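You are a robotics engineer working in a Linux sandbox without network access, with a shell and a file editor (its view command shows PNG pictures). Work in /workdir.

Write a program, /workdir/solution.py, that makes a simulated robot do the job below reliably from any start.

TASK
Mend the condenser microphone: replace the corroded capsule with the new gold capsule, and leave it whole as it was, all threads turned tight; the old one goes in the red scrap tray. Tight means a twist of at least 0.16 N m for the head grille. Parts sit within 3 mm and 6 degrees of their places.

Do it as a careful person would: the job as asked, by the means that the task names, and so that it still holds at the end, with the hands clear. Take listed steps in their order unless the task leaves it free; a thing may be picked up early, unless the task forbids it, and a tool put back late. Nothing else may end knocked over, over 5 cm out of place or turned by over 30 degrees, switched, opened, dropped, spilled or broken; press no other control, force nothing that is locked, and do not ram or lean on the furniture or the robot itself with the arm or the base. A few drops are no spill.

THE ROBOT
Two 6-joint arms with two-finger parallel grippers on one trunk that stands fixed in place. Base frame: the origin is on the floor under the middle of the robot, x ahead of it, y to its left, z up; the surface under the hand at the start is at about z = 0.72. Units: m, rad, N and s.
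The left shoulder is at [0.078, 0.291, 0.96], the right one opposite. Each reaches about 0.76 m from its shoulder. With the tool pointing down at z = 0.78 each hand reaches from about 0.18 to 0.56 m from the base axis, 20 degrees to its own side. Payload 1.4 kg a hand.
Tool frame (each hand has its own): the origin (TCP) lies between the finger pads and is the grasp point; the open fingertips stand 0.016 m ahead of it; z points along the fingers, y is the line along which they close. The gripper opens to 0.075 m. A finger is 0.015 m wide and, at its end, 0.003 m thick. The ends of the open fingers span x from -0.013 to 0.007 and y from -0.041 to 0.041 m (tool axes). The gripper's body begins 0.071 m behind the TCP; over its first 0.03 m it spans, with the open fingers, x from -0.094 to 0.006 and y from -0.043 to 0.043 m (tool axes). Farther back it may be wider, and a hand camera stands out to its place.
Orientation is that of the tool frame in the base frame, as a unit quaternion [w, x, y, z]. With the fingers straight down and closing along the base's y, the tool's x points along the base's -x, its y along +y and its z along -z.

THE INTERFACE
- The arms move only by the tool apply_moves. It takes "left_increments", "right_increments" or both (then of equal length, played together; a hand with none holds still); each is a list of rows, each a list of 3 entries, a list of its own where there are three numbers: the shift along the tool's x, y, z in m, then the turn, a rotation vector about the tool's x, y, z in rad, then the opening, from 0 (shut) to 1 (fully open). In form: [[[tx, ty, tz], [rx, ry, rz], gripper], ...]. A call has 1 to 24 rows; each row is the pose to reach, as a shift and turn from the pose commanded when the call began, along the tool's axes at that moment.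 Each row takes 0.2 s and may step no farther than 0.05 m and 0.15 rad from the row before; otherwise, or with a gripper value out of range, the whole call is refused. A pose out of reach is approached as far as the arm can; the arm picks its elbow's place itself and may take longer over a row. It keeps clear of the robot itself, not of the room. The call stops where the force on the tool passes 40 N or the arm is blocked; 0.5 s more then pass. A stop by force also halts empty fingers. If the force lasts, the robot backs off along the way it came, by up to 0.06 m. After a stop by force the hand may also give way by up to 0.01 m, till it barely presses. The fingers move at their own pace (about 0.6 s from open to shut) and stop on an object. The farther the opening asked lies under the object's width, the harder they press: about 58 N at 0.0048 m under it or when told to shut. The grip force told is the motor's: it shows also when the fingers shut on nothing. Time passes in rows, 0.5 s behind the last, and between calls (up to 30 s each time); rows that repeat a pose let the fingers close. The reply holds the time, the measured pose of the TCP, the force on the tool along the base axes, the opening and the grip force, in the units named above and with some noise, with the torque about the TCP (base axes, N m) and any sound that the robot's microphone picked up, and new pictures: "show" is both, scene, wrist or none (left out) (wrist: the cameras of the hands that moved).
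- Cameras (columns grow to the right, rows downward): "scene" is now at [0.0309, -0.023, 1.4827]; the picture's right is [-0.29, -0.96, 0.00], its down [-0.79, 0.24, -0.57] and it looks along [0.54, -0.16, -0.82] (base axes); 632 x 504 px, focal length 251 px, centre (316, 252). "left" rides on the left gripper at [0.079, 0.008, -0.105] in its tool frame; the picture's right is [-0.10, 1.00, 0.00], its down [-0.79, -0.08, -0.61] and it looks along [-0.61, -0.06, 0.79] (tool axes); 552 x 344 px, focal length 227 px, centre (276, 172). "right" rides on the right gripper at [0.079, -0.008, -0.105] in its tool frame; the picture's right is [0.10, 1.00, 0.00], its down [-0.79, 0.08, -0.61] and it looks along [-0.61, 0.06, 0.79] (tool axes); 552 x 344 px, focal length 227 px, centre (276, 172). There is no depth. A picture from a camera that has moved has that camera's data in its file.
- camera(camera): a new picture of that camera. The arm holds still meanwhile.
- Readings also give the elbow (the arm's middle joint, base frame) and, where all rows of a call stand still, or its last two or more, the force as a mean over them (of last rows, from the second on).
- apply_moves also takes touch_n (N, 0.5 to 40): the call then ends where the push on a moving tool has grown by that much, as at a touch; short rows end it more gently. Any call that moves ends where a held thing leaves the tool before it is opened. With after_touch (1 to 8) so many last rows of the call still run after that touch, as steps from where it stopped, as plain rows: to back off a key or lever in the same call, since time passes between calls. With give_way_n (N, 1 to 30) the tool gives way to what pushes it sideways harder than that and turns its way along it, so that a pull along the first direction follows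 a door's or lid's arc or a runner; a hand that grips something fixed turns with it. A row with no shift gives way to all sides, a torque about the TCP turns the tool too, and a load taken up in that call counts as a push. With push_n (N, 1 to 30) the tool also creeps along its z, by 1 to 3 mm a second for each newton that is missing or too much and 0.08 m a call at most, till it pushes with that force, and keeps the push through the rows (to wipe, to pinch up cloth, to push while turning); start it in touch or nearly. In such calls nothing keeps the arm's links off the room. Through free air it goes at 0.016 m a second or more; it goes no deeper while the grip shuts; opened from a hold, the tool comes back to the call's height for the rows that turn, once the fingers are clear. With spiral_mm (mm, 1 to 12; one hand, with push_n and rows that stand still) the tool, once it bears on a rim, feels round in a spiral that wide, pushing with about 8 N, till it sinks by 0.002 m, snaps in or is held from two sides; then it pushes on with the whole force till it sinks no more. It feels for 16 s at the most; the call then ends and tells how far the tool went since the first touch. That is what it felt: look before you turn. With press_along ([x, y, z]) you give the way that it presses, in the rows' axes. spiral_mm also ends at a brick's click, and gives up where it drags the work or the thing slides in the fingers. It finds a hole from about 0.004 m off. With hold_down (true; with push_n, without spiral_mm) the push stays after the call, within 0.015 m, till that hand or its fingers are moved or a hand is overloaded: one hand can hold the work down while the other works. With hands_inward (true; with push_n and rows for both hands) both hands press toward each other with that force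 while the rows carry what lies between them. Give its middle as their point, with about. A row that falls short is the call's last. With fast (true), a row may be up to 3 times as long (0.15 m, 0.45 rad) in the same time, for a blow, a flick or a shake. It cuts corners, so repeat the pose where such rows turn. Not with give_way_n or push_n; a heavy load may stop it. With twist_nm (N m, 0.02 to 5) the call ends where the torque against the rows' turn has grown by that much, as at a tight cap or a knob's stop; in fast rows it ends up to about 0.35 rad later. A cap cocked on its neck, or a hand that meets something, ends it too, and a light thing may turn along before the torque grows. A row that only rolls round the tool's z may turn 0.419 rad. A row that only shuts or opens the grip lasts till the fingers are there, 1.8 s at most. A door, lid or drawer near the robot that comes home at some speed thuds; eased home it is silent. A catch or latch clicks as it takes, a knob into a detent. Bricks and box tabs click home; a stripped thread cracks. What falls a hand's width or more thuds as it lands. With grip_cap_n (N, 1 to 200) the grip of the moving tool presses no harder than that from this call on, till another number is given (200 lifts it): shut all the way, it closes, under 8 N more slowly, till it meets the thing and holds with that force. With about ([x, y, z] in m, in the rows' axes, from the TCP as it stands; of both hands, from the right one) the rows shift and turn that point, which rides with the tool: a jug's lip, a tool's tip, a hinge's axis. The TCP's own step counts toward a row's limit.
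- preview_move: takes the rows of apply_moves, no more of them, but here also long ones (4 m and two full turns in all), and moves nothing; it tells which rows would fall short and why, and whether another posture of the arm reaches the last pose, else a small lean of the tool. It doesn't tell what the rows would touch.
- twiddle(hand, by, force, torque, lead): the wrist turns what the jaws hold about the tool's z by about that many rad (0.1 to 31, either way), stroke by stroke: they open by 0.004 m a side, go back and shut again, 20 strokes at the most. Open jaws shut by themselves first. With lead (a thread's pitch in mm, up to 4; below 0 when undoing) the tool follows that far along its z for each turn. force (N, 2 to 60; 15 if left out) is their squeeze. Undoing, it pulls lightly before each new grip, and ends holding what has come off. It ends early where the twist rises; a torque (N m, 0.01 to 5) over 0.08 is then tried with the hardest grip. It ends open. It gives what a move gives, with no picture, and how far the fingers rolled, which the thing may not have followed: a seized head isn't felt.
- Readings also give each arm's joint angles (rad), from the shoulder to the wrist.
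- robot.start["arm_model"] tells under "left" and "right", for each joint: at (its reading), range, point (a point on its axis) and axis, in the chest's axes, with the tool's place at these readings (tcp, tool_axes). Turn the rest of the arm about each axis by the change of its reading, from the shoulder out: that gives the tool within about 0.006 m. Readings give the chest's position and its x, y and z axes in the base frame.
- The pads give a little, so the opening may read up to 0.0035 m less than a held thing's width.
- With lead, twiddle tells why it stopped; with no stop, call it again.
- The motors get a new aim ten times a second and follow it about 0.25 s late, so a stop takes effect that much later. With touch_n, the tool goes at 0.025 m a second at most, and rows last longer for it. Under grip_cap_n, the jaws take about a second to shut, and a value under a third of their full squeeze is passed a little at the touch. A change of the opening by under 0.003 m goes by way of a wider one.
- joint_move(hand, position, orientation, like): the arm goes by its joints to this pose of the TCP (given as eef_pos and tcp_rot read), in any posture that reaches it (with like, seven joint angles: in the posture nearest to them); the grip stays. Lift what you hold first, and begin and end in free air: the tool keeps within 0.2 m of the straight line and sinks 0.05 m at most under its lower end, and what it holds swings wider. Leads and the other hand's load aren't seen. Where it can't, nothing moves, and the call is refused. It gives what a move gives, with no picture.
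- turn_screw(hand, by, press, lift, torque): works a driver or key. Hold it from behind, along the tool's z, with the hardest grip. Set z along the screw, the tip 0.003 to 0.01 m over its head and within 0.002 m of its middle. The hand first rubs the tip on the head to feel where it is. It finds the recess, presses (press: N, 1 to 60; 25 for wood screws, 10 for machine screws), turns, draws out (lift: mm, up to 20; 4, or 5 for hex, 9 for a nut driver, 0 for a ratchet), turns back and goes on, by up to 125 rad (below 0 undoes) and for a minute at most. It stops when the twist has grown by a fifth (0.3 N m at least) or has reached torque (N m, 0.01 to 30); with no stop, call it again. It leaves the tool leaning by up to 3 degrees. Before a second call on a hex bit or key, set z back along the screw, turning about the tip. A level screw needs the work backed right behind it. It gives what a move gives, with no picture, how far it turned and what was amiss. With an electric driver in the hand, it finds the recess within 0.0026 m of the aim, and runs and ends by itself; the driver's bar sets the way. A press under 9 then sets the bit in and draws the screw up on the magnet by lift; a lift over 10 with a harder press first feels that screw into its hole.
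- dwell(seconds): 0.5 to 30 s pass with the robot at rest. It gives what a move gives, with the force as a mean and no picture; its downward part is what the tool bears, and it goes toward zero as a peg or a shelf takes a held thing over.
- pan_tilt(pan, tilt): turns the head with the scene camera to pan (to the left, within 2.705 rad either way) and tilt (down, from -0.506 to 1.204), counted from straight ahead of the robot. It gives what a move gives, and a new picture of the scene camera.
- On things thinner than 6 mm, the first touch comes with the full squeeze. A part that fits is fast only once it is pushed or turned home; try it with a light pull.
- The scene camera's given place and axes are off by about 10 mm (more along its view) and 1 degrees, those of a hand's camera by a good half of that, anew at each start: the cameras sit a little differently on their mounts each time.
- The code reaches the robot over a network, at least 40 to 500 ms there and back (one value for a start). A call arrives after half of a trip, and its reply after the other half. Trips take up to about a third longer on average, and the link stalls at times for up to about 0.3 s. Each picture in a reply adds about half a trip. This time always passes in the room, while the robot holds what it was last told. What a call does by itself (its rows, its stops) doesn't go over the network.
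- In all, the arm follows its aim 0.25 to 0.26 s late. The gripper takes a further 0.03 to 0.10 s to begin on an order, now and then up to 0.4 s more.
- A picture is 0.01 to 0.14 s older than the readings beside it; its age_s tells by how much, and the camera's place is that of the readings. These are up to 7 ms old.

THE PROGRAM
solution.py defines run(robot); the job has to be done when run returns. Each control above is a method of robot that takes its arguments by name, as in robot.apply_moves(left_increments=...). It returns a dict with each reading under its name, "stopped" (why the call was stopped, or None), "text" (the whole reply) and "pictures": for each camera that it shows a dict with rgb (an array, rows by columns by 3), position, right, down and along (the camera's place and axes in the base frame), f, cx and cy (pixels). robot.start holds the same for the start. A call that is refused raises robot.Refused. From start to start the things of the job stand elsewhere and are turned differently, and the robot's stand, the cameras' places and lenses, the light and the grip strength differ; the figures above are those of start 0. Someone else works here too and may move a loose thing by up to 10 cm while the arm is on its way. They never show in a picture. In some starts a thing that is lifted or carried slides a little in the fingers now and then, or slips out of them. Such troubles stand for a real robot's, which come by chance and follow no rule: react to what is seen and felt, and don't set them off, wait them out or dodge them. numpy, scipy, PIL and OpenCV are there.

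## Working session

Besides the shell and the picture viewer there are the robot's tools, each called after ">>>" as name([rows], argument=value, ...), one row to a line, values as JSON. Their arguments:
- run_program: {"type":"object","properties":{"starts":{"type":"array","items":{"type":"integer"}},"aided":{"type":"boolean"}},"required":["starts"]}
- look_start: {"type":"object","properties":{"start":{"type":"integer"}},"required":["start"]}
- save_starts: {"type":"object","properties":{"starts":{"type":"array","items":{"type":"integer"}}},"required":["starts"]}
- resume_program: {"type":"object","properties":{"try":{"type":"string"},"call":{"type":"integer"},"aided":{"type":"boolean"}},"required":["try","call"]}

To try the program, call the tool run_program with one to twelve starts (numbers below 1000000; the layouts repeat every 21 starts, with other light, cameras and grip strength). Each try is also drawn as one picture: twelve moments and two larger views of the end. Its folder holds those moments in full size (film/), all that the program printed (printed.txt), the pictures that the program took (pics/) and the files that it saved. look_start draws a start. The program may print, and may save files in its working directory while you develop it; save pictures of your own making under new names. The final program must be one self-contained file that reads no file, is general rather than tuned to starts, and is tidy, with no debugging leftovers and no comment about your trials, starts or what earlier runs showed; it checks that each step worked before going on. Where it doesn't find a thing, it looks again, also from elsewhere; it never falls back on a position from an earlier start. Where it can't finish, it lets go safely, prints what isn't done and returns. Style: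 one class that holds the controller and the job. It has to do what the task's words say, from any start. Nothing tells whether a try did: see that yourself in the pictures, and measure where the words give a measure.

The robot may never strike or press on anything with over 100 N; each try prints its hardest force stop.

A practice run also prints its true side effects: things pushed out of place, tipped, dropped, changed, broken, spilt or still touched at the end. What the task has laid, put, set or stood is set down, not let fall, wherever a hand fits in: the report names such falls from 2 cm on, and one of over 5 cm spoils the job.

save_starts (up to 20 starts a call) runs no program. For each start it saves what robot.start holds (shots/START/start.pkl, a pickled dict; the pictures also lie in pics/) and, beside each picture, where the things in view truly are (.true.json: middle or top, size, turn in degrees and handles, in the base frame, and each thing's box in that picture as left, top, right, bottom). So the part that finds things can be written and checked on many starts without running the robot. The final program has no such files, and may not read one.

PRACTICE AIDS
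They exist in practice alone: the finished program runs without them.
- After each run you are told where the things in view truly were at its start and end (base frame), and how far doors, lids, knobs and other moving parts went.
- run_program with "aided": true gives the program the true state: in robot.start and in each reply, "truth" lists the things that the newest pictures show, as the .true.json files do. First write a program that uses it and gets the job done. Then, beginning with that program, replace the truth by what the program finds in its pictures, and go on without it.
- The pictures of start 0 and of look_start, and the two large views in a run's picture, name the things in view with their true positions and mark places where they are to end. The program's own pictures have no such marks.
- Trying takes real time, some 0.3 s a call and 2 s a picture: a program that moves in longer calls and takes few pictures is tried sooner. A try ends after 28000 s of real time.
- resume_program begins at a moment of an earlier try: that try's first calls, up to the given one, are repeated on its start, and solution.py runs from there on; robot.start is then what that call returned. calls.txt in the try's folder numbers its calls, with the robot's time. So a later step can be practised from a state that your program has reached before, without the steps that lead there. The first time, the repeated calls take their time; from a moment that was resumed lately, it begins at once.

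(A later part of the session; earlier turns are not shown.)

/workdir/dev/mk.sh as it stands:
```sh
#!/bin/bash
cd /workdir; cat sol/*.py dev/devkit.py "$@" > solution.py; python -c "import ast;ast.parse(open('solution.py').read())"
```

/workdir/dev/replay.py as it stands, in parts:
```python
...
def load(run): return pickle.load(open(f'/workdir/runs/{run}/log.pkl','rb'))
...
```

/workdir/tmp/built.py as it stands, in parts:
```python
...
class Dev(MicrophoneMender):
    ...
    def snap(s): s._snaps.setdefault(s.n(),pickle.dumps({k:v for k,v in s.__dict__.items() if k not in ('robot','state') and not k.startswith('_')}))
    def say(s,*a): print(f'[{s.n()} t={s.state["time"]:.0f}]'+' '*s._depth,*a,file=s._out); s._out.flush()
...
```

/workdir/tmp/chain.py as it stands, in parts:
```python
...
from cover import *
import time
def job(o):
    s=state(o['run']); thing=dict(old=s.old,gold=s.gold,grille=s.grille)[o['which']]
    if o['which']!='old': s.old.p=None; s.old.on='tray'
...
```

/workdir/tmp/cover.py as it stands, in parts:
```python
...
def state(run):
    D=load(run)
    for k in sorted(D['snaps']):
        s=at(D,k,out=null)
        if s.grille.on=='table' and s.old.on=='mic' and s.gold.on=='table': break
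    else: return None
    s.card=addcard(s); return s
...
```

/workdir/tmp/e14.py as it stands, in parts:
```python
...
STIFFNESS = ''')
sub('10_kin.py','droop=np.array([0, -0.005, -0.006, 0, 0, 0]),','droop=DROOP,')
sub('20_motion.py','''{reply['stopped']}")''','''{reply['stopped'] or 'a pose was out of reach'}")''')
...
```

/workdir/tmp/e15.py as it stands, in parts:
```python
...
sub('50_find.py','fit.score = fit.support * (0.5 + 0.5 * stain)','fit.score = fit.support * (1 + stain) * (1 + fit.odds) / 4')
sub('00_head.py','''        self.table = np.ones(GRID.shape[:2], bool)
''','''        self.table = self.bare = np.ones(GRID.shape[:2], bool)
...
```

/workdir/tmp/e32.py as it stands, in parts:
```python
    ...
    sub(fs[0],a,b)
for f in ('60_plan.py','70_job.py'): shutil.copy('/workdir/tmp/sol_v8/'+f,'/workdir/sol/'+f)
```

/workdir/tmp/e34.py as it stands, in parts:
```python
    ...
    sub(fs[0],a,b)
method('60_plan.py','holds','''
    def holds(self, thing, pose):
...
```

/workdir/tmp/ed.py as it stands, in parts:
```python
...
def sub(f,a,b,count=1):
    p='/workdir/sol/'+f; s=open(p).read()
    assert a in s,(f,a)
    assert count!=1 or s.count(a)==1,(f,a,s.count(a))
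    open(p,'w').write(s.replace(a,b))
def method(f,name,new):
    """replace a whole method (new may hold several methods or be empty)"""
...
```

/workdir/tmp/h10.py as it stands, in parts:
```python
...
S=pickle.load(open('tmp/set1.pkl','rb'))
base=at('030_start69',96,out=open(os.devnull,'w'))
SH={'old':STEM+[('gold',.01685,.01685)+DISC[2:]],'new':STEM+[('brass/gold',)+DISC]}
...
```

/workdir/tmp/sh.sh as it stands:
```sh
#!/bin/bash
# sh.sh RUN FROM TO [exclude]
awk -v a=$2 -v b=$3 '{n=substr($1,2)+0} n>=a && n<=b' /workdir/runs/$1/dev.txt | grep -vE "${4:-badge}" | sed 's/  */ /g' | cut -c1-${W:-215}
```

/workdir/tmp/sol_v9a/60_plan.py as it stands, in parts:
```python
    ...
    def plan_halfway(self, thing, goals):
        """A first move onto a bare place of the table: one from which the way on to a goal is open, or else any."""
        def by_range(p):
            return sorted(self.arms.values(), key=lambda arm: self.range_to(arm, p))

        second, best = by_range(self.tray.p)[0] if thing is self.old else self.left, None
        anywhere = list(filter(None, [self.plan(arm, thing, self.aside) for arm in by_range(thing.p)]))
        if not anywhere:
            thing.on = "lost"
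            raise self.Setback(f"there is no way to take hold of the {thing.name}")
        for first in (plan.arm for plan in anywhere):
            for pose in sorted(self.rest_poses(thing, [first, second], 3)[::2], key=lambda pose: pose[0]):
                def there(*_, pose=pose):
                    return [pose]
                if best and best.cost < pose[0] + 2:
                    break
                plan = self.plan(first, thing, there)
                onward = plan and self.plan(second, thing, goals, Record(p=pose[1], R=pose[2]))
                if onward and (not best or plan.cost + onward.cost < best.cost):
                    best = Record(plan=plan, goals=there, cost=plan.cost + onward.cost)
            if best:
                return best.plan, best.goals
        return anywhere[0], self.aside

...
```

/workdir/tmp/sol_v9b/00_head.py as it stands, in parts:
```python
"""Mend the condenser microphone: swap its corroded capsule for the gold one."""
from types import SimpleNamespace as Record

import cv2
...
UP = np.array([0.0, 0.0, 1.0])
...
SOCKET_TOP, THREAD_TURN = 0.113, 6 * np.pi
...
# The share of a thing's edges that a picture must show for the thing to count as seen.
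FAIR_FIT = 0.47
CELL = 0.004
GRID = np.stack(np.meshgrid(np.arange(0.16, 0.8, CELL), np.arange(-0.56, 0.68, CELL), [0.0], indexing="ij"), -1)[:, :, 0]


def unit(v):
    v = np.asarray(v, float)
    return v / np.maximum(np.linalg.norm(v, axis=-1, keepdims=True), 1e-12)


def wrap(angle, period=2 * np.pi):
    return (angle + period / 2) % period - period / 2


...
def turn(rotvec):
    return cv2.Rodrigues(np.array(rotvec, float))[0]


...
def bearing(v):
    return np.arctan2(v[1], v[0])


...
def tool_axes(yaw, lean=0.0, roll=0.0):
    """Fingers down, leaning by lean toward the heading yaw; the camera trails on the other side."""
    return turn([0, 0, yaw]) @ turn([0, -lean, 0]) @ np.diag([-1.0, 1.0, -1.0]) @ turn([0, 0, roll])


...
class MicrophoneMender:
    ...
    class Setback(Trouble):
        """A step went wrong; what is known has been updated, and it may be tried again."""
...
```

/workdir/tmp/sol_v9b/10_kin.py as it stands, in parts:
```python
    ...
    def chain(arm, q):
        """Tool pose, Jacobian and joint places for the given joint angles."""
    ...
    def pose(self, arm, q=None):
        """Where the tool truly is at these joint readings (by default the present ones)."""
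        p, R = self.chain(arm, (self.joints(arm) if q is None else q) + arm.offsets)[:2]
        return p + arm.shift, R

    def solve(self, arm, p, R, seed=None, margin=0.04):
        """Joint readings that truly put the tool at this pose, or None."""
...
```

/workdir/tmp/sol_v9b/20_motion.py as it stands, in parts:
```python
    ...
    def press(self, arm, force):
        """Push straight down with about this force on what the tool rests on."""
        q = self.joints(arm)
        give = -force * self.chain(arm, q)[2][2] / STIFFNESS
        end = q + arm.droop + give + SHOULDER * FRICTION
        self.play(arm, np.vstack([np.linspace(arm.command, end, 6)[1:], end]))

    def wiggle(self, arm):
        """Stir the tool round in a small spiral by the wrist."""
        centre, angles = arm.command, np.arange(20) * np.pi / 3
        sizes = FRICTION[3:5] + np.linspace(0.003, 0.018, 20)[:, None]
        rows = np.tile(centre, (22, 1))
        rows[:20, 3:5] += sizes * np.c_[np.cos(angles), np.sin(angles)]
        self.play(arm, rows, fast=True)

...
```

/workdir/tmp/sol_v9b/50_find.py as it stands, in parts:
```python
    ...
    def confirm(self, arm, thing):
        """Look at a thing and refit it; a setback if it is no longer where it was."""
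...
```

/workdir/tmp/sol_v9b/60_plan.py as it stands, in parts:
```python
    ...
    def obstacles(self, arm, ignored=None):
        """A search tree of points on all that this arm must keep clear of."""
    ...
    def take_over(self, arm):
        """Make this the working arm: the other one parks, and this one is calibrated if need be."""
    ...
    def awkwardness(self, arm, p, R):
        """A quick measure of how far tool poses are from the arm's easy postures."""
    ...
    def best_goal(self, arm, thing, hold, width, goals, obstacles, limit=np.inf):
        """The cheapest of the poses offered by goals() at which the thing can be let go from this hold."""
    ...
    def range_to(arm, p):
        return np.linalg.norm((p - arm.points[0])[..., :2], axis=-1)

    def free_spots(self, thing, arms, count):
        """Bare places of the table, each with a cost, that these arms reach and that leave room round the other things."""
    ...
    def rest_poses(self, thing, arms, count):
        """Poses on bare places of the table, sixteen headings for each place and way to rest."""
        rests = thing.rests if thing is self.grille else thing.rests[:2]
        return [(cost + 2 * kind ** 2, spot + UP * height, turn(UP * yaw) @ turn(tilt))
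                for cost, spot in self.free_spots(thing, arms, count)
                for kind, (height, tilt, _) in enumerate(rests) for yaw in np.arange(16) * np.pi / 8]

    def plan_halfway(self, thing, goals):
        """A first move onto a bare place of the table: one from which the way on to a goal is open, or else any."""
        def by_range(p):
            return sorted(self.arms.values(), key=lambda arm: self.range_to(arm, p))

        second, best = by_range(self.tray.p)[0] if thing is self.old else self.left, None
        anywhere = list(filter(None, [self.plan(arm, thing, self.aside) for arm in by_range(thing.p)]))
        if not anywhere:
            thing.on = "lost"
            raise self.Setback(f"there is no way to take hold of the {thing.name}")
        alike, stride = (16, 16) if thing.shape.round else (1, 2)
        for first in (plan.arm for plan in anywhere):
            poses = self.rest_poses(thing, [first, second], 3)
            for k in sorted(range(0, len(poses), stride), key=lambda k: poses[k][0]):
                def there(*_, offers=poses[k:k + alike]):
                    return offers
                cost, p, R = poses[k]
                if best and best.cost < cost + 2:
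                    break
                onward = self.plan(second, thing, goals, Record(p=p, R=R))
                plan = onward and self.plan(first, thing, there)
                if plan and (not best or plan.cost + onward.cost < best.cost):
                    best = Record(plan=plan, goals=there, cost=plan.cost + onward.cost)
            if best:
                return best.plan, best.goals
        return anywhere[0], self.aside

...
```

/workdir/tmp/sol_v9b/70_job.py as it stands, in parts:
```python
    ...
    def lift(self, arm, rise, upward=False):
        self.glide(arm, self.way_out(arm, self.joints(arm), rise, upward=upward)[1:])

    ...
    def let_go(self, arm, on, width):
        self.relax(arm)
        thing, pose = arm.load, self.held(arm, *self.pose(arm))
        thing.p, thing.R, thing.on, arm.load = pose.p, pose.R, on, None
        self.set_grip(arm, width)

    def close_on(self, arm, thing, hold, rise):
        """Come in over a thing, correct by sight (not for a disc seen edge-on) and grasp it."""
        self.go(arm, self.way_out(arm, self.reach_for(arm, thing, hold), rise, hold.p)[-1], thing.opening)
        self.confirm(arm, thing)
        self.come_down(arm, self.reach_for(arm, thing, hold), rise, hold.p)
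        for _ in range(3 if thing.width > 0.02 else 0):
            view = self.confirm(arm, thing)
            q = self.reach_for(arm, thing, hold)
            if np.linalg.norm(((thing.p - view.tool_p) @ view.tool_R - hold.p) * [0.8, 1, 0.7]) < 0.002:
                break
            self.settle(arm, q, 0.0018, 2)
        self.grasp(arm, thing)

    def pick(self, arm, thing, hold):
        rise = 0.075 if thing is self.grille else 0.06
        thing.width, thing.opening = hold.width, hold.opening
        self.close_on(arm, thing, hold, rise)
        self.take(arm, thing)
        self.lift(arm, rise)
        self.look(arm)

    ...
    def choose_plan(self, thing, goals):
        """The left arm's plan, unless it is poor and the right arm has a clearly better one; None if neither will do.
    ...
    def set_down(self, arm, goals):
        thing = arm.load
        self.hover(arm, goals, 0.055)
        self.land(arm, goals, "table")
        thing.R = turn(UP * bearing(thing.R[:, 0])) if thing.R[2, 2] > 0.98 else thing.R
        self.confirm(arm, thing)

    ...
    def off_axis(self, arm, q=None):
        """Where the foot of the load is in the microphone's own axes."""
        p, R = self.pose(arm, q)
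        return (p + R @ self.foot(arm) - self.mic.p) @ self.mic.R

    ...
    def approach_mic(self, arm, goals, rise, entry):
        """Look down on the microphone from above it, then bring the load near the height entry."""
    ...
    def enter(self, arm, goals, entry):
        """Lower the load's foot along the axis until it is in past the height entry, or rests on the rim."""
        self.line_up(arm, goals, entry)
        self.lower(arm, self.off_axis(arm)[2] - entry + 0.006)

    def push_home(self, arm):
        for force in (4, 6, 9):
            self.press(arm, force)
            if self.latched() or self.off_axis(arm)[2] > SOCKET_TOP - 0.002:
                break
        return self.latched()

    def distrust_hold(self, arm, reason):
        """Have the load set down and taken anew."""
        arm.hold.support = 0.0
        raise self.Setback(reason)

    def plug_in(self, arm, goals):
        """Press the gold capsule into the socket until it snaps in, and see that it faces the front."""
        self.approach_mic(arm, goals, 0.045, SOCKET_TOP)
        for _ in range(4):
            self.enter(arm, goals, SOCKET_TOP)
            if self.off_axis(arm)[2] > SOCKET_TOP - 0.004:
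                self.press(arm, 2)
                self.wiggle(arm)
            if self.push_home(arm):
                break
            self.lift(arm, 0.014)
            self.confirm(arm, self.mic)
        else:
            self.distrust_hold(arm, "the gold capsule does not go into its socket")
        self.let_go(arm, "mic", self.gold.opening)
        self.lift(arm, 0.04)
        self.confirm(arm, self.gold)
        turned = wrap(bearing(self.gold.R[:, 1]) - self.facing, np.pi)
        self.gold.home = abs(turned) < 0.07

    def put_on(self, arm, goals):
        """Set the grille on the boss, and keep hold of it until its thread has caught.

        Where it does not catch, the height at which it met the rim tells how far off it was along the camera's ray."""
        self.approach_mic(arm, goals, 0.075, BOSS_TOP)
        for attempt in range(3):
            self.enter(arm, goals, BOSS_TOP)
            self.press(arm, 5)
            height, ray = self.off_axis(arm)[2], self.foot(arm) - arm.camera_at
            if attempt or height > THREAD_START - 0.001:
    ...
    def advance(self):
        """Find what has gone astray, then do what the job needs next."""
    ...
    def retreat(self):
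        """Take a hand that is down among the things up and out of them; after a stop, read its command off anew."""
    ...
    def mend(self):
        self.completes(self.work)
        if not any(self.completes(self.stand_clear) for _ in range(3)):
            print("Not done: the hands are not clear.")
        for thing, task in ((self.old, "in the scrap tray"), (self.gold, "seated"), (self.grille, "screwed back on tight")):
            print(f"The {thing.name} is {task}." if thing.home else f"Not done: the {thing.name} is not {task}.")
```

View /workdir/tmp/a.png

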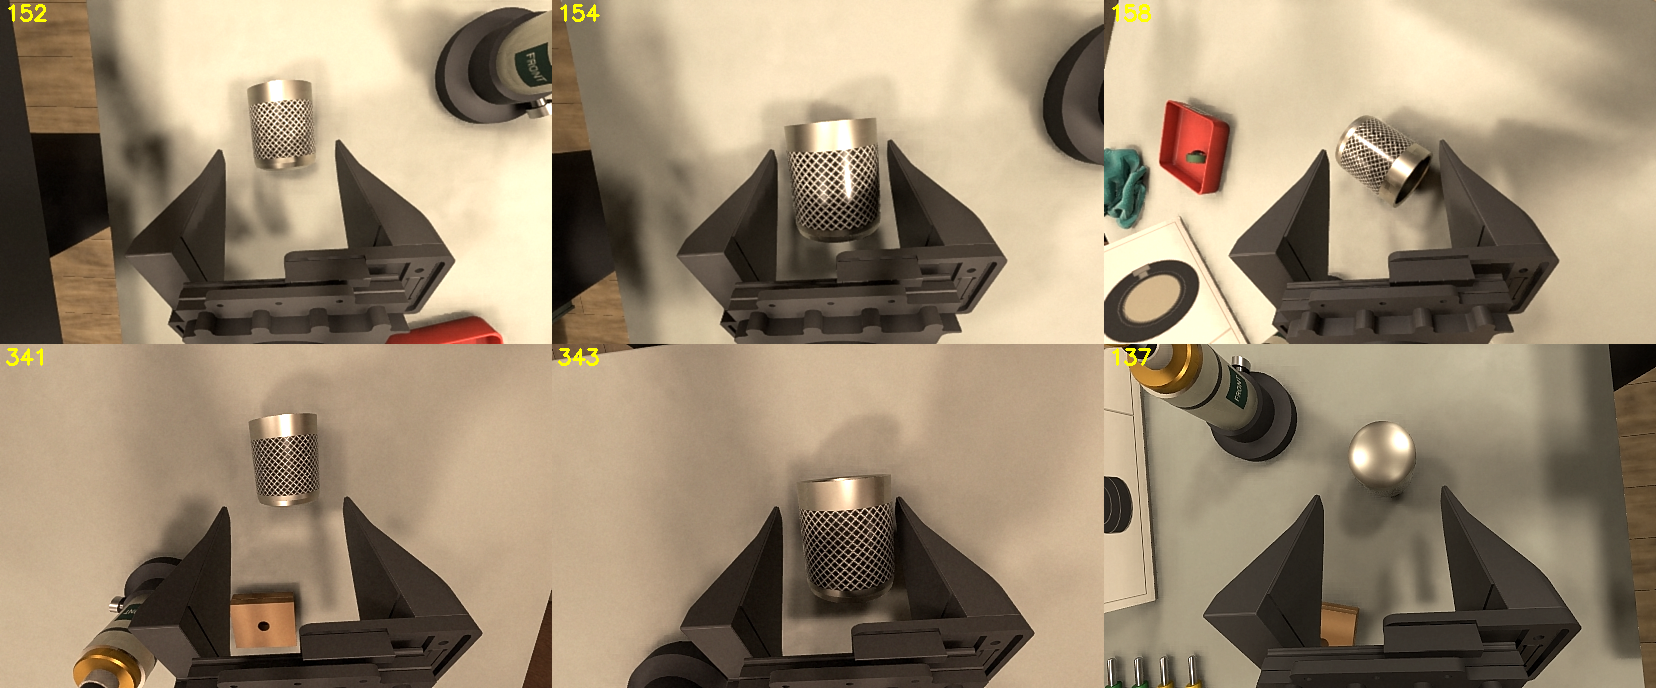

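```bash
cd /workdir; python - <<'E'
import sys; sys.path.insert(0,'tmp')
from ed import *
method('60_plan.py','plan_halfway','''
    def plan_via(self, first, second, thing, stops, goals):
        """The best move to one of these stops (each a list of like poses) from which the second arm can go on to a goal."""
        best = None
        for poses in sorted(stops, key=lambda poses: poses[0][0]):
            def there(*_, poses=poses):
                return poses
            cost, p, R = poses[0]
            if best and best.cost < cost + 4:
                break
            onward = self.plan(second, thing, goals, Record(p=p, R=R))
            plan = onward and self.plan(first, thing, there)
            if plan and (not best or plan.cost + onward.cost < best.cost):
                best = Record(plan=plan, goals=there, cost=plan.cost + onward.cost)
        return best

    def plan_halfway(self, thing, goals):
        """A first move onto a bare place of the table: one from which the way on to a goal is open, or else any.

        A grille that cannot be stood up as it lies is first laid with its top away from the arm."""
        def by_range(p):
            return sorted(self.arms.values(), key=lambda arm: self.range_to(arm, p))

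        second = by_range(self.tray.p)[0] if thing is self.old else self.left
        anywhere = list(filter(None, [self.plan(arm, thing, self.aside) for arm in by_range(thing.p)]))
        if not anywhere:
            thing.on = "lost"
            raise self.Setback(f"there is no way to take hold of the {thing.name}")
        ways, detours = [], []
        for first in (plan.arm for plan in anywhere):
            poses = self.rest_poses(thing, [first, second], 8 if thing is self.grille else 3)
            stops = [[pose] for pose in poses[::2]]
            if thing is self.grille:
                standing = [pose for pose in poses if pose[2][2, 2] > 0.9]
                away = [[(cost, p, R)] for cost, p, R in poses[::2] if R[:, 2] @ unit(p - second.points[0]) > 0.5]
                detours.append((first, away, lambda *_, standing=standing: standing))
                stops = [standing[k:k + 16] for k in range(0, len(standing), 16)]
            ways.append((first, stops, goals))
        for first, stops, onward in ways + detours:
            best = self.plan_via(first, second, thing, stops, onward)
            if best:
                return best.plan, best.goals
        return anywhere[0], self.aside
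''')
sub('70_job.py','''        """Come in over a thing, correct by sight (not for a disc seen edge-on) and grasp it."""
''','''        """Come in over a thing, correct by sight and grasp it; a disc on edge or a lying grille is too unclear from close by."""
        clear = thing.R[2, 2] > 0.9 if thing is self.grille else thing.width > 0.02
''')
sub('70_job.py','range(3 if thing.width > 0.02 else 0)','range(3 if clear else 0)')
method('70_job.py','plug_in','''
    def plug_in(self, arm, goals):
        """Press the gold capsule into the socket until it snaps in, and see that it faces the front.

        Where it goes in but jams, it is held askew: the hand is pitched differently for the next push."""
        def pitched(_, thing, hold):
            return [(cost, p, R @ hold.R.T @ turn([0, pitches[0], 0]) @ hold.R) for cost, p, R in goals(arm, thing, hold)]

        pitches = [0.0, -0.06, 0.06, -0.11, 0.11, 0.0]
        self.approach_mic(arm, goals, 0.045, SOCKET_TOP)
        for _ in range(5):
            self.enter(arm, pitched, SOCKET_TOP)
            if self.off_axis(arm)[2] > SOCKET_TOP - 0.004:
                self.press(arm, 2)
                self.wiggle(arm)
            if self.push_home(arm):
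                break
            if self.off_axis(arm)[2] < SOCKET_TOP - 0.004:
                pitches.pop(0)
            self.lift(arm, 0.014)
            self.confirm(arm, self.mic)
        else:
            self.distrust_hold(arm, "the gold capsule does not go into its socket")
        self.let_go(arm, "mic", self.gold.opening)
        self.lift(arm, 0.04)
        self.confirm(arm, self.gold)
        turned = wrap(bearing(self.gold.R[:, 1]) - self.facing, np.pi)
        self.gold.home = abs(turned) < 0.07
''')
E
cat > tmp/t50.py <<'E'
import sys; sys.path.insert(0,'/workdir/tmp')
from chain import *
import cover
D=load('040_start141'); print(sorted(D['snaps']))
def go(n):
    s=at(D,n,out=null); thing=s.grille; thing.on='table'; out=[]; t0=time.process_time()
    if n==331: thing.p=np.array([0.3917,0.3336,0.744])
    for hop in range(5):
        g=s.on_boss; plan=s.choose_plan(thing,g); final=plan is not None
        if plan is None: plan,g=s.plan_halfway(thing,g)
        thing.on='hand'
        goal=s.best_goal(plan.arm,thing,plan.hold,plan.hold.width,g,s.obstacles(plan.arm))
        print(n,plan.arm.side,g.__name__,round(plan.cost,1),'hold up',plan.hold.R[:,2].round(2),'->',goal.p.round(3),goal.R[:,2].round(2),round(time.process_time()-t0),flush=True)
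        thing.p,thing.R,thing.on=goal.p,goal.R,'table'
        if final: break
from multiprocessing import Pool
with Pool(2) as P: P.map(go,[331,433],1)
E
timeout 500 python tmp/t50.py
```

```text
[14, 71, 80, 98, 132, 158, 221, 229, 294, 314, 331, 345, 359, 363, 377, 381, 395, 418, 433, 450, 456, 472]
331 left aside 4.5 hold up [-0.89  0.   -0.45] -> [0.38 0.14 0.74] [ 0.38 -0.92  0.  ] 49
331 right there 4.0 hold up [ 0.78  0.   -0.62] -> [0.38  0.    0.747] [0. 0. 1.] 71
331 left on_boss 0.8 hold up [ 0.  0. -1.] -> [0.529 0.188 0.851] [0. 0. 1.] 71
433 left aside 4.7 hold up [-0.99  0.    0.13] -> [0.38 0.14 0.74] [ 0.92 -0.38  0.  ] 85
433 right there 6.3 hold up [-0.78  0.   -0.62] -> [0.38  0.    0.747] [0. 0. 1.] 109
433 left on_boss 0.8 hold up [ 0.  0. -1.] -> [0.529 0.19  0.85 ] [0.   0.01 1.  ] 109
```

```bash
cd /workdir; cat > tmp/t51.py <<'E'
import sys; sys.path.insert(0,'/workdir/tmp')
from chain import *
D=load('040_start141')
s=at(D,433,out=null); thing=s.grille; thing.on='table'; print(thing.p,thing.R.round(2),s.mic.p)
L=s.left
poses=s.rest_poses(thing,[L,L],8)
standing=[p for p in poses if p[2][2,2]>0.9]
print(np.array([p[1][:2] for p in standing[::16]]).round(2).tolist())
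away=[(c,p,R) for c,p,R in poses[::2] if R[:,2]@unit(p-L.points[0])>0.5]
def f(a):
    c,p,R=a; t=time.process_time()
    on=s.plan(L,thing,lambda *_:standing,Record(p=p,R=R)); t1=time.process_time()
    def there(*_): return [a]
    pl=s.plan(L,thing,there)
    print(round(c,1),p.round(2),R[:,2].round(2),'onward',on and (round(on.cost,1),on.hold.R[:,2].round(2)),'first',pl and round(pl.cost,1),round(t1-t,1),round(time.process_time()-t1,1),flush=True)
from multiprocessing import Pool
with Pool(2) as P: P.map(f,away,1)
E
timeout 500 python tmp/t51.py
```

```text
[0.379  0.1421 0.7404] [[ 0.38  0.02  0.92]
 [ 0.92 -0.01 -0.38]
 [ 0.    1.   -0.02]] [0.5283 0.1889 0.7131]
[[0.38, 0.14], [0.4, 0.08], [0.38, 0.24], [0.4, 0.3], [0.38, 0.02], [0.4, 0.36], [0.4, 0.42], [0.46, 0.42]]
2.1 [0.38 0.14 0.74] [ 0.71 -0.71  0.  ] onward None first 4.7 0.4 0.3
2.1 [0.38 0.14 0.74] [ 1. -0.  0.] onward None first 4.7 0.8 0.3
2.3 [0.4  0.08 0.74] [ 0.71 -0.71  0.  ] onward None first 4.9 1.2 0.3
2.3 [0.4  0.08 0.74] [ 1. -0.  0.] onward None first 5.0 0.9 0.3
2.4 [0.38 0.24 0.74] [ 1. -0.  0.] onward None first 5.0 0.4 0.3
2.4 [0.38 0.24 0.74] [ 0.71 -0.71  0.  ] onward None first 5.1 1.0 0.3
2.6 [0.4  0.3  0.74] [ 1. -0.  0.] onward None first 5.2 0.3 0.3
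2.6 [0.4  0.3  0.74] [ 0.71 -0.71  0.  ] onward None first 5.3 2.8 0.3
2.6 [0.4  0.3  0.74] [0.71 0.71 0.  ] onward None first 5.3 2.9 0.2
2.7 [0.38 0.02 0.74] [ 0.71 -0.71  0.  ] onward None first 5.3 0.4 0.4
2.7 [0.38 0.02 0.74] [ 0. -1.  0.] onward None first 5.4 3.6 0.3
2.7 [0.38 0.02 0.74] [ 1. -0.  0.] onward None first 5.4 1.7 0.3
2.8 [0.4  0.36 0.74] [ 1. -0.  0.] onward None first 5.4 0.4 0.3
2.8 [0.4  0.36 0.74] [0.71 0.71 0.  ] onward None first 5.5 1.0 0.3
3.1 [0.4  0.42 0.74] [ 1. -0.  0.] onward None first 5.7 0.3 0.3
3.1 [0.4  0.42 0.74] [0.71 0.71 0.  ] onward None first 5.7 0.7 0.3
2.8 [0.4  0.36 0.74] [ 0.71 -0.71  0.  ] onward None first 5.6 4.8 0.3
3.1 [0.46 0.42 0.74] [ 1. -0.  0.] onward None first 5.7 1.2 0.3
3.1 [0.46 0.42 0.74] [0.71 0.71 0.  ] onward None first 5.8 0.8 0.2
```

```bash
cd /workdir; cat > tmp/t52.py <<'E'
import sys; sys.path.insert(0,'/workdir/tmp')
from chain import *
D=load('040_start141')
s=at(D,433,out=null); thing=s.grille; thing.on='table'
L=s.left
poses=s.rest_poses(thing,[L,L],8)
standing=[p for p in poses if p[2][2,2]>0.9]
lying=[p for k,p in enumerate(poses) if abs(p[2][2,2])<0.1 and k//48 in (0,3,4)]
def f(a):
    c,p,R=a; t=time.process_time()
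    on=s.plan(L,thing,lambda *_:standing,Record(p=p,R=R)); t1=time.process_time()
    def there(*_): return [a]
    pl=s.plan(L,thing,there)
    return f"{p.round(2)} rel {np.degrees(wrap(bearing(R[:,2])-bearing(p-L.points[0]))):.0f} onward {on and (round(on.cost,1),on.hold.R[:,2].round(2))} first {pl and round(pl.cost,1)} {t1-t:.1f} {time.process_time()-t1:.1f}"
from multiprocessing import Pool
with Pool(2) as P: print('\n'.join(P.map(f,lying,1)))
E
timeout 500 python tmp/t52.py
```

```text
[0.38 0.14 0.74] rel -63 onward None first 4.9 10.9 0.2
[0.38 0.14 0.74] rel -41 onward None first 4.8 1.4 0.2
[0.38 0.14 0.74] rel -18 onward None first 4.7 0.3 0.3
[0.38 0.14 0.74] rel 4 onward None first 4.7 0.3 0.3
[0.38 0.14 0.74] rel 27 onward None first 4.7 0.7 0.3
[0.38 0.14 0.74] rel 49 onward None first 4.9 3.4 0.2
[0.38 0.14 0.74] rel 72 onward None first 5.0 12.4 0.2
[0.38 0.14 0.74] rel 94 onward (np.float64(3.8), array([ 0.78,  0.  , -0.62])) first 5.2 9.4 0.2
[0.38 0.14 0.74] rel 117 onward (np.float64(3.4), array([ 0.78,  0.  , -0.62])) first 5.5 7.5 0.2
[0.38 0.14 0.74] rel 139 onward (np.float64(3.2), array([ 0.78,  0.  , -0.62])) first None 6.2 0.2
[0.38 0.14 0.74] rel 162 onward (np.float64(3.6), array([ 0.78,  0.  , -0.62])) first None 8.1 0.1
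[0.38 0.14 0.74] rel -176 onward (np.float64(4.3), array([ 0.78,  0.  , -0.62])) first None 10.8 0.1
[0.38 0.14 0.74] rel -153 onward None first None 13.9 0.1
[0.38 0.14 0.74] rel -131 onward (np.float64(4.6), array([ 0.78,  0.  , -0.62])) first None 11.0 0.3
[0.38 0.14 0.74] rel -108 onward (np.float64(4.3), array([ 0.78,  0.  , -0.62])) first 5.3 10.4 0.3
[0.38 0.14 0.74] rel -86 onward (np.float64(4.7), array([ 0.78,  0.  , -0.62])) first 5.1 11.2 0.2
[0.4  0.3  0.74] rel -90 onward (np.float64(4.2), array([ 0.78,  0.  , -0.62])) first 5.6 10.8 0.2
[0.4  0.3  0.74] rel -68 onward None first 5.5 12.4 0.2
[0.4  0.3  0.74] rel -45 onward None first 5.3 2.9 0.2
[0.4  0.3  0.74] rel -23 onward None first 5.2 0.7 0.2
[0.4  0.3  0.74] rel -0 onward None first 5.2 0.3 0.3
[0.4  0.3  0.74] rel 22 onward None first 5.2 0.7 0.4
[0.4  0.3  0.74] rel 45 onward None first 5.3 2.7 0.2
[0.4  0.3  0.74] rel 67 onward None first 5.5 12.8 0.2
[0.4  0.3  0.74] rel 90 onward (np.float64(4.2), array([ 0.78,  0.  , -0.62])) first 5.6 10.0 0.2
[0.4  0.3  0.74] rel 112 onward (np.float64(3.5), array([ 0.78,  0.  , -0.62])) first 5.9 8.4 0.2
[0.4  0.3  0.74] rel 135 onward (np.float64(3.2), array([ 0.78,  0.  , -0.62])) first None 6.9 0.3
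[0.4  0.3  0.74] rel 157 onward (np.float64(4.2), array([ 0.78,  0.  , -0.62])) first None 11.0 0.2
[0.4  0.3  0.74] rel 180 onward (np.float64(4.3), array([ 0.78,  0.  , -0.62])) first None 12.0 0.1
[0.4  0.3  0.74] rel -158 onward (np.float64(4.2), array([ 0.78,  0.  , -0.62])) first None 11.1 0.1
[0.4  0.3  0.74] rel -135 onward (np.float64(3.2), array([ 0.78,  0.  , -0.62])) first None 6.6 0.2
[0.4  0.3  0.74] rel -113 onward (np.float64(3.5), array([ 0.78,  0.  , -0.62])) first 5.9 8.2 0.2
[0.38 0.02 0.74] rel -49 onward None first 5.4 3.5 0.3
[0.38 0.02 0.74] rel -26 onward None first 5.3 0.7 0.3
[0.38 0.02 0.74] rel -4 onward None first 5.3 0.3 0.4
[0.38 0.02 0.74] rel 19 onward None first 5.3 0.3 0.3
[0.38 0.02 0.74] rel 41 onward None first 5.4 1.4 0.3
[0.38 0.02 0.74] rel 64 onward None first 5.5 11.7 0.3
[0.38 0.02 0.74] rel 86 onward None first 5.7 12.4 0.2
[0.38 0.02 0.74] rel 109 onward (np.float64(3.6), array([ 0.78,  0.  , -0.62])) first 5.9 8.7 0.2
[0.38 0.02 0.74] rel 131 onward (np.float64(3.2), array([ 0.78,  0.  , -0.62])) first None 6.8 0.3
[0.38 0.02 0.74] rel 154 onward (np.float64(3.0), array([ 0.78,  0.  , -0.62])) first None 5.7 0.2
[0.38 0.02 0.74] rel 176 onward (np.float64(3.6), array([ 0.78,  0.  , -0.62])) first None 8.1 0.1
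[0.38 0.02 0.74] rel -161 onward (np.float64(4.4), array([ 0.78,  0.  , -0.62])) first None 11.1 0.1
[0.38 0.02 0.74] rel -139 onward None first None 13.8 0.2
[0.38 0.02 0.74] rel -116 onward (np.float64(4.8), array([ 0.78,  0.  , -0.62])) first 6.3 12.2 0.2
[0.38 0.02 0.74] rel -94 onward (np.float64(4.6), array([ 0.78,  0.  , -0.62])) first 5.8 11.8 0.3
[0.38 0.02 0.74] rel -71 onward None first 5.6 10.7 0.2
```

```bash
cd /workdir; python - <<'E'
import sys; sys.path.insert(0,'tmp')
from ed import *
sub('60_plan.py','''            onward = self.plan(second, thing, goals, Record(p=p, R=R))
            plan = onward and self.plan(first, thing, there)
            if plan and (not best''','''            plan = self.plan(first, thing, there)
            onward = plan and self.plan(second, thing, goals, Record(p=p, R=R))
            if onward and (not best''')
sub('60_plan.py','if best and best.cost < cost + 4:','if best and best.cost < cost + (8 if thing is self.grille else 4):')
sub('60_plan.py','''away = [[(cost, p, R)] for cost, p, R in poses[::2] if R[:, 2] @ unit(p - second.points[0]) > 0.5]
                detours.append((first, away,''','''lying = [[(cost, p, R)] for cost, p, R in poses if -0.75 < R[:, 2] @ unit((p - second.points[0]) * [1, 1, 0]) < -0.2]
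                detours.append((first, lying,''')
sub('60_plan.py','is first laid with its top away from the arm.','is first laid with its top slantwise toward the arm.')
E
grep -E "hold grille sup .* up \[ ?-?0\.[5-9]" runs/0[23]*/dev.txt | grep -vE "up \[-?0\.[0-4]" | cut -c1-170 | head -30; timeout 500 python tmp/t50.py
```

```text
runs/035_start49/dev.txt:[159 t=450]  hold grille sup 0.96 [-8.7 -0.3  3.6] up [ 0.646  0.002 -0.764] T[0.553, 0.058, 0.811] y-95.0 t89 d[14.6 -5.4  1.5] yaw-98 tilt89.3
runs/035_start49/dev.txt:[163 t=465]   hold grille sup 0.61 [-8.7 -0.5  3.7] up [ 0.644  0.001 -0.765] T[0.371, 0.324, 0.759] y62.0 t2 d[12.8 -1.  -1.7] yaw-1 tilt1.5
[14, 71, 80, 98, 132, 158, 221, 229, 294, 314, 331, 345, 359, 363, 377, 381, 395, 418, 433, 450, 456, 472]
331 left there 5.0 hold up [-0.89  0.   -0.45] -> [0.38 0.14 0.74] [0. 1. 0.] 29
433 left there 5.5 hold up [-0.96  0.   -0.27] -> [0.38 0.14 0.74] [0. 1. 0.] 40
331 left there 3.4 hold up [ 0.78  0.   -0.62] -> [0.38  0.14  0.747] [0. 0. 1.] 45
331 left on_boss 0.8 hold up [ 0.  0. -1.] -> [0.529 0.188 0.851] [0. 0. 1.] 45
433 left there 3.4 hold up [ 0.78  0.   -0.62] -> [0.38  0.14  0.747] [0. 0. 1.] 57
433 left on_boss 0.8 hold up [ 0.  0. -1.] -> [0.529 0.19  0.85 ] [0.   0.01 1.  ] 57
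```

```bash
cd /workdir; for r in 139 140 143 144; do echo "## $r"; ls -la --time-style=full-iso runs/040_start$r | head -8; tail -4 runs/040_start$r/dev.txt | cut -c1-200; cat runs/040_start$r/printed.txt 2>/dev/null | tail -3; done; ls -la --time-style=full-iso runs/040_start1{37,38,41,42}/film.png
```

```text
## 139
total 128
drwxr-xr-x   4 agent agent   4096 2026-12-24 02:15:34.413413926 +0000 .
drwxr-xr-x 133 agent agent   4096 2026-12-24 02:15:33.637413961 +0000 ..
drwxr-xr-x   2 agent agent   4096 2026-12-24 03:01:06.492474649 +0000 .link
-rw-r--r--   1 agent agent   6387 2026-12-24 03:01:06.197291245 +0000 dev.txt
drwxr-xr-x   2 agent agent   4096 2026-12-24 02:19:21.239762029 +0000 pics
-rw-r--r--   1 agent agent      0 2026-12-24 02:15:33.801253824 +0000 printed.txt
-rw-r--r--   1 agent agent 106489 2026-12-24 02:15:33.226161792 +0000 solution.py
[65 t=170] plan_halfway corroded capsule 
[65 t=170]  plan left corroded capsule aside (np.float64(2.63), array([-0.002,  0.   ,  0.004]), array([-0.2 ,  0.  , -0.98])) 3.5s
[65 t=170]  plan right corroded capsule aside (np.float64(2.79), array([-0.002,  0.   ,  0.011]), array([-0.81,  0.  , -0.58])) 2.8s
[65 t=170] pick left corroded capsule 
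## 140
total 128
drwxr-xr-x   4 agent agent   4096 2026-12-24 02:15:33.333413975 +0000 .
drwxr-xr-x 133 agent agent   4096 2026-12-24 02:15:33.637413961 +0000 ..
drwxr-xr-x   2 agent agent   4096 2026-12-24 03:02:22.483019667 +0000 .link
-rw-r--r--   1 agent agent   6378 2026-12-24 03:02:22.341287825 +0000 dev.txt
drwxr-xr-x   2 agent agent   4096 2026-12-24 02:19:24.809403579 +0000 pics
-rw-r--r--   1 agent agent      0 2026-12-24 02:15:32.723585115 +0000 printed.txt
-rw-r--r--   1 agent agent 106489 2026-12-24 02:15:32.231264221 +0000 solution.py
[64 t=174] plan_halfway corroded capsule 
[64 t=174]  plan left corroded capsule aside (np.float64(3.09), array([-0.002,  0.   ,  0.004]), array([-0.34,  0.  , -0.94])) 3.9s
[64 t=174]  plan right corroded capsule aside (np.float64(1.21), array([-0.002,  0.   ,  0.004]), array([-0.48,  0.  , -0.88])) 1.2s
[64 t=174] pick left corroded capsule 
## 143
total 136
drwxr-xr-x   4 agent agent   4096 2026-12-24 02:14:54.057415738 +0000 .
drwxr-xr-x 133 agent agent   4096 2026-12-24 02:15:33.637413961 +0000 ..
drwxr-xr-x   2 agent agent   4096 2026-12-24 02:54:07.312086845 +0000 .link
-rw-r--r--   1 agent agent  10609 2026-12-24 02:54:06.837310078 +0000 dev.txt
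drwxr-xr-x   2 agent agent   4096 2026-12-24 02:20:09.100487810 +0000 pics
-rw-r--r--   1 agent agent     61 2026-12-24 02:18:46.893405282 +0000 printed.txt
-rw-r--r--   1 agent agent 106489 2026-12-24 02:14:53.203391253 +0000 solution.py
[91 t=240] plan_halfway gold capsule 
[91 t=240]  plan left gold capsule aside (np.float64(1.84), array([-0.002,  0.   ,  0.004]), array([-0.32, -0.39, -0.87])) 1.6s
[91 t=240]  plan right gold capsule aside None 0.0s
[91 t=240] pick left gold capsule 
Trying again: the corroded capsule is not on the microphone.
## 144
total 128
drwxr-xr-x   4 agent agent   4096 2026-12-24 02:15:34.765413910 +0000 .
drwxr-xr-x 133 agent agent   4096 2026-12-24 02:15:33.637413961 +0000 ..
drwxr-xr-x   2 agent agent   4096 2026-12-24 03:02:08.439710112 +0000 .link
-rw-r--r--   1 agent agent   6788 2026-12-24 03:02:08.249288458 +0000 dev.txt
drwxr-xr-x   2 agent agent   4096 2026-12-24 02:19:27.234559883 +0000 pics
-rw-r--r--   1 agent agent      0 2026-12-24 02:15:34.174416515 +0000 printed.txt
-rw-r--r--   1 agent agent 106489 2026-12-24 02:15:33.644011231 +0000 solution.py
[68 t=182] plan_halfway corroded capsule 
[68 t=182]  plan left corroded capsule aside (np.float64(1.49), array([-0.002,  0.   ,  0.004]), array([-0.34,  0.  , -0.94])) 1.1s
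[68 t=182]  plan right corroded capsule aside (np.float64(5.58), array([-0.002,  0.   ,  0.011]), array([-0.59,  0.56, -0.58])) 5.8s
[68 t=182] pick left corroded capsule 
-rw-r--r-- 1 agent agent 1378360 1970-01-01 00:00:00.000000000 +0000 runs/040_start137/film.png
-rw-r--r-- 1 agent agent 1327145 1970-01-01 00:00:00.000000000 +0000 runs/040_start138/film.png
-rw-r--r-- 1 agent agent 1346503 1970-01-01 00:00:00.000000000 +0000 runs/040_start141/film.png
-rw-r--r-- 1 agent agent 1287352 1970-01-01 00:00:00.000000000 +0000 runs/040_start142/film.png
```

```bash
cd /workdir; tmp/sh.sh 040_start143 50 75 | grep -E "rider|track|!!|plan|search|ADV" | cut -c1-190; cat > tmp/t53.py <<'E'
import sys; sys.path.insert(0,'/workdir/tmp')
from chain import *
s=state('030_start69'); L=s.left; rng=np.random.default_rng(0)
def trace(arm,p,R,margin=0.08):
    swing = bearing(p - arm.points[0]) - bearing(arm.tcp - arm.points[0])
    q=np.array([arm.at[0] + swing * arm.axes[0, 2], 1.0, 1.5, 0.4, 1.57, 0.0]); weight = np.repeat([1.0, 0.2], 3); G=[]
    for _ in range(40):
        p_now, R_now, J, _ = s.chain(arm, q + arm.offsets)
        gap = weight * np.r_[p - arm.shift - p_now, cv2.Rodrigues(R @ R_now.T)[0].ravel()]
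        G.append(np.linalg.norm(gap))
        if np.abs(gap).max() < 2e-5: return True,G
        Jw = J * weight[:, None]
        step = np.linalg.solve(Jw.T @ Jw + 1e-5 * np.eye(6), Jw.T @ gap)
        moved = np.clip(q + step * min(1.0, 0.5 / np.abs(step).max()), arm.limits[:, 0] + margin, arm.limits[:, 1] - margin)
        if np.abs(moved - q).max() < 1e-5: break
        q = moved
    return False,G
ok=[];bad=[]
while len(ok)+len(bad)<3000:
    p=np.array([rng.uniform(0.25,0.65),rng.uniform(-0.25,0.5),rng.choice([0.735,0.76,0.86,0.93])]); R=tool_axes(rng.uniform(-3.2,3.2),rng.uniform(-1,1.5))
    if not np.isfinite(s.awkwardness(L,p,R)): continue
    r,G=trace(L,p,R); (ok if r else bad).append(len(G))
print(len(ok),np.bincount(ok)); print(len(bad),np.bincount(bad))
E
python tmp/t53.py
```

```text
[58 t=167] track microphone True sup 0.82 moved [-0.2 0.1 -0.2] T[0.499, 0.105, 0.777] y-46.0 t0 d[ 9.7 -3.7 -4.4] yaw-0 tilt0.8
[58 t=167] rider corroded capsule False sup 0.00
[58 t=167] !! Setback the corroded capsule is not on the microphone
[59 t=170] == ADVANCE [('micr', 'table', False), ('gril', 'hand', False), ('corr', 'lost', False), ('gold', 'table', False)] cpu 10
[68 t=188] track grille True sup 0.75 moved [-0.6 1.3 0.8] T[0.35, 0.148, 0.753] y57.0 t0 d[ 6.9 -1.4 -1.9] yaw-0 tilt0.7
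[68 t=188] == ADVANCE [('micr', 'table', False), ('gril', 'table', False), ('corr', 'lost', False), ('gold', 'table', False)] cpu 11
[70 t=192] track microphone True sup 0.57 moved [0.5 1.9 0.7] T[0.499, 0.105, 0.777] y-46.0 t0 d[ 9.8 -2.3 -3.7] yaw0 tilt0.4
[70 t=192] rider corroded capsule True sup 0.74 rel [ 0.4 0.6 137.9] T[0.499, 0.105, 0.85] y-46.0 t0 d[10.6 -2. -2.8] yaw130 tilt1.2
[70 t=192] plan left corroded capsule in_tray (np.float64(1.24), array([-0.002, 0. , 0.004]), array([-0.2 , 0. , -0.98])) 0.5s
[72 t=198] track microphone True sup 0.90 moved [ 0.7 1.9 -0.4] T[0.499, 0.105, 0.777] y-46.0 t0 d[10.8 -0.2 -4.1] yaw0 tilt0.5
[72 t=198] rider corroded capsule True sup 0.95 rel [ 0.1 -0. 138. ] T[0.499, 0.105, 0.85] y-46.0 t0 d[11.5 -0.4 -3.1] yaw133 tilt0.9
[74 t=202] track microphone True sup 0.93 moved [-0.3 -0.7 0. ] T[0.499, 0.105, 0.777] y-46.0 t0 d[10.4 -1. -4.1] yaw0 tilt0.5
[74 t=202] rider corroded capsule True sup 0.93 rel [ -0. -0. 137.9] T[0.499, 0.105, 0.85] y-46.0 t0 d[10.9 -1.4 -3.1] yaw133 tilt1.2
1848 [  0   0   0   1 175 670 732 242  20   7   1]
1152 [  0   0   0   0   0   0   7  35  47  54  42  25  14  15  11   4   4   9   6   3   0   3   3   1   0   1   1   0   1   1   0   0   0   0   0   0   0   0   0   0 865]
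```

```bash
cd /workdir; python - <<'E'
import sys; sys.path.insert(0,'tmp')
from ed import *
sub('10_kin.py','for _ in range(40):','for _ in range(16):')
sub('00_head.py','from types import SimpleNamespace as Record\n','import time\nfrom types import SimpleNamespace as Record\n')
method('60_plan.py','plan_via','''
    def plan_via(self, first, second, thing, stops, goals):
        """The best move to one of these stops (each a list of like poses) from which the second arm can go on to a goal."""
        best, began = None, time.process_time()
        for poses in sorted(stops, key=lambda poses: poses[0][0]):
            def there(*_, poses=poses):
                return poses
            cost, p, R = poses[0]
            if (best and best.cost < cost + 2) or time.process_time() - began > (PONDER / 2 if best else PONDER):
                break
            plan = self.plan(first, thing, there)
            onward = plan and self.plan(second, thing, goals, Record(p=p, R=R))
            if onward and (not best or plan.cost + onward.cost < best.cost):
                best = Record(plan=plan, goals=there, cost=plan.cost + onward.cost)
        return best
''')
sub('60_plan.py','''                lying = [[(cost, p, R)] for cost, p, R in poses if -0.75 < R[:, 2] @ unit((p - second.points[0]) * [1, 1, 0]) < -0.2]
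''','''                lying = [[(cost, p, R)] for cost, p, R in poses
                         if -0.75 < R[:, 2] @ unit((p - second.points[0]) * [1, 1, 0]) < -0.2]
''')
sub('00_head.py','''FAIR_FIT = 0.47
''','''FAIR_FIT = 0.47
# The most seconds spent on one search for a place to change grips.
PONDER = 30
''')
E
cat > tmp/job_lay.py <<'E'
MAXSET=6; CAP=1100
def experiment(s):
    rng=np.random.default_rng(int(abs(s.state['left_eef_pos'][0]*1e4+s.state['right_eef_pos'][1]*1e7)))
    todo=dict(n=0,laid=0)
    def spots(count): return s.free_spots(s.gold,[s.left],count)
    def a():
        thing=s.gold
        if todo['laid']>=2 or todo['n']>=4 or not (s.old.home and thing.on=='table') or any(t.on=='lost' for t in s.things): return Dev.advance(s)
        s.snap(); s.say('== LAY'); todo['n']+=1
        h,tilt,_=thing.rests[1]
        if thing.R[2,2]>0.9: offers=[(c,p+UP*h,turn(UP*y)@turn(tilt)) for c,p in spots(2) for y in np.arange(8)*np.pi/4]
        else: offers=[(k*2.0,p+UP*h,turn(UP*rng.uniform(0,6.28))@turn(tilt)) for k,(c,p) in enumerate(spots(6))]
        def lay(*_): return offers
        plan=s.plan(s.left,thing,lay)
        if plan is None and thing.R[2,2]>0.9:
            offers=[(c,p+UP*thing.rests[0][0],turn(UP*(bearing(p-s.left.points[0])+y))) for c,p in spots(2) for y in (np.pi/2,-np.pi/2)]
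            plan=s.plan(s.left,thing,lay)
        if plan is None: return
        s.take_over(s.left); s.pick(s.left,thing,plan.hold); s.set_down(s.left,lay)
        s.say('LAID',thing.p,'axis',thing.R[:,2].round(2)); todo['laid']+=thing.R[2,2]<0.5
        if todo['laid']>=2: thing.on='lost'; s.retreat()
    s.__class__=type('Dev2',(Dev,),dict(advance=lambda s:a()))
    s.mend()
E
timeout 280 python tmp/t50.py | tail -6; timeout 250 python tmp/chain.py 2 15 2>&1 | cut -c1-170
```

```text
331 left there 5.0 hold up [-0.89  0.   -0.45] -> [0.38 0.14 0.74] [0. 1. 0.] 35
433 left there 5.5 hold up [-0.96  0.   -0.27] -> [0.38 0.14 0.74] [0. 1. 0.] 44
433 left there 3.4 hold up [ 0.78  0.   -0.62] -> [0.38  0.14  0.747] [0. 0. 1.] 64
433 left on_boss 0.8 hold up [ 0.  0. -1.] -> [0.529 0.19  0.85 ] [0.   0.01 1.  ] 65
331 left there 3.4 hold up [ 0.78  0.   -0.62] -> [0.38  0.14  0.747] [0. 0. 1.] 66
331 left on_boss 0.8 hold up [ 0.  0. -1.] -> [0.529 0.188 0.851] [0. 0. 1.] 66
030_start69 old 1 [ 0.27 -0.12] r32/in_tray/c3.0/l0.5 OK 1s
030_start71 gold 1 [0.46 0.04] l32/in_socket/c3.9/l1.1 OK 1s
030_start77 old 1 [0.4  0.06] l32/in_tray/c4.6/l0.5 OK 6s
030_start74 grille 1 [0.52 0.51] l50/there/c4.3/l0.9 l50/on_boss/c0.7/l0.0 OK 25s
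030_start83 old 1 [0.39 0.07] l32/in_tray/c4.9/l0.7 OK 5s
030_start84 gold 1 [ 0.24 -0.04] r32/in_socket/c3.5/l1.1 OK 1s
030_start78 grille 1 [0.39 0.18] l50/there/c2.6/l0.9 l50/on_boss/c0.8/l0.0 OK 27s
030_start99 old 1 [ 0.54 -0.05] r32/in_tray/c2.5/l0.5 OK 1s
031_start105 gold 1 [0.41 0.1 ] l32/in_socket/c9.1/l1.1 l32/in_socket/c0.9/l0.2 OK 2s
031_start106 grille 1 [0.33 0.21] l50/there/c5.5/l0.1 l50/there/c2.8/l0.9 l50/on_boss/c0.6/l0.0 OK 80s
031_start109 old 1 [0.62 0.13] l32/in_tray/c3.6/l0.7 OK 2s
031_start110 gold 1 [ 0.52 -0.11] l32/in_socket/c11.3/l0.9 l32/in_socket/c0.8/l0.2 OK 1s
030_start87 grille 1 [0.36 0.19] l50/there/c3.7/l0.3 l50/there/c2.8/l0.7 l50/on_boss/c0.6/l0.0 OK 96s
031_start120 old 1 [0.56 0.06] r32/in_tray/c5.3/l0.3 OK 1s
035_start103 grille 2 [0.28 0.01] r50/there/c7.0/l0.7 l50/there/c3.2/l0.7 l50/on_boss/c0.7/l0.0 OK 81s
035_start107 old 1 [ 0.43 -0.09] l32/in_tray/c2.9/l0.7 OK 1s
035_start116 gold 1 [0.54 0.25] l32/in_socket/c10.0/l1.4 l32/in_socket/c0.6/l0.2 OK 1s
031_start112 grille 1 [ 0.24 -0.08] r50/there/c8.2/l0.4 l50/there/c4.5/l0.9 l50/on_boss/c0.6/l0.0 OK 109s
035_start122 old 1 [ 0.56 -0.02] l32/in_tray/c4.3/l0.7 OK 3s
035_start123 gold 1 [0.34 0.2 ] l32/in_socket/c3.7/l1.1 OK 0s
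035_start124 grille 0 [0.33 0.13] l50/on_boss/c0.8/l0.0 OK 0s
035_start99 old 2 [0.52 0.07] r9/in_tray/c2.0/l0.3 OK 0s
```

```bash
cd /workdir; python - <<'E'
import pickle
v=[]
for r in ('040_start141','030_start69'):
    st=pickle.load(open(f'runs/{r}/log.pkl','rb'))['log'][0][2]; v.append(list(st['left_eef_pos'])+list(st['right_eef_pos']))
print(v)
s=open('tmp/job_lay.py').read()
s=s.replace("    todo=dict(n=0,laid=0)\n",f"    plain=min(np.abs(np.r_[s.state['left_eef_pos'],s.state['right_eef_pos']]-v).max() for v in {v})<0.002\n    todo=dict(n=0,laid=2*plain)\n")
open('tmp/job_lay2.py','w').write(s)
E
dev/mk.sh tmp/job_lay2.py; cp -r sol tmp/sol_v9c
```

```text
[[0.317, 0.2423, 1.0294, 0.2641, -0.082, 0.9986], [0.3065, 0.1453, 0.9987, 0.2635, -0.0775, 1.0244]]
```

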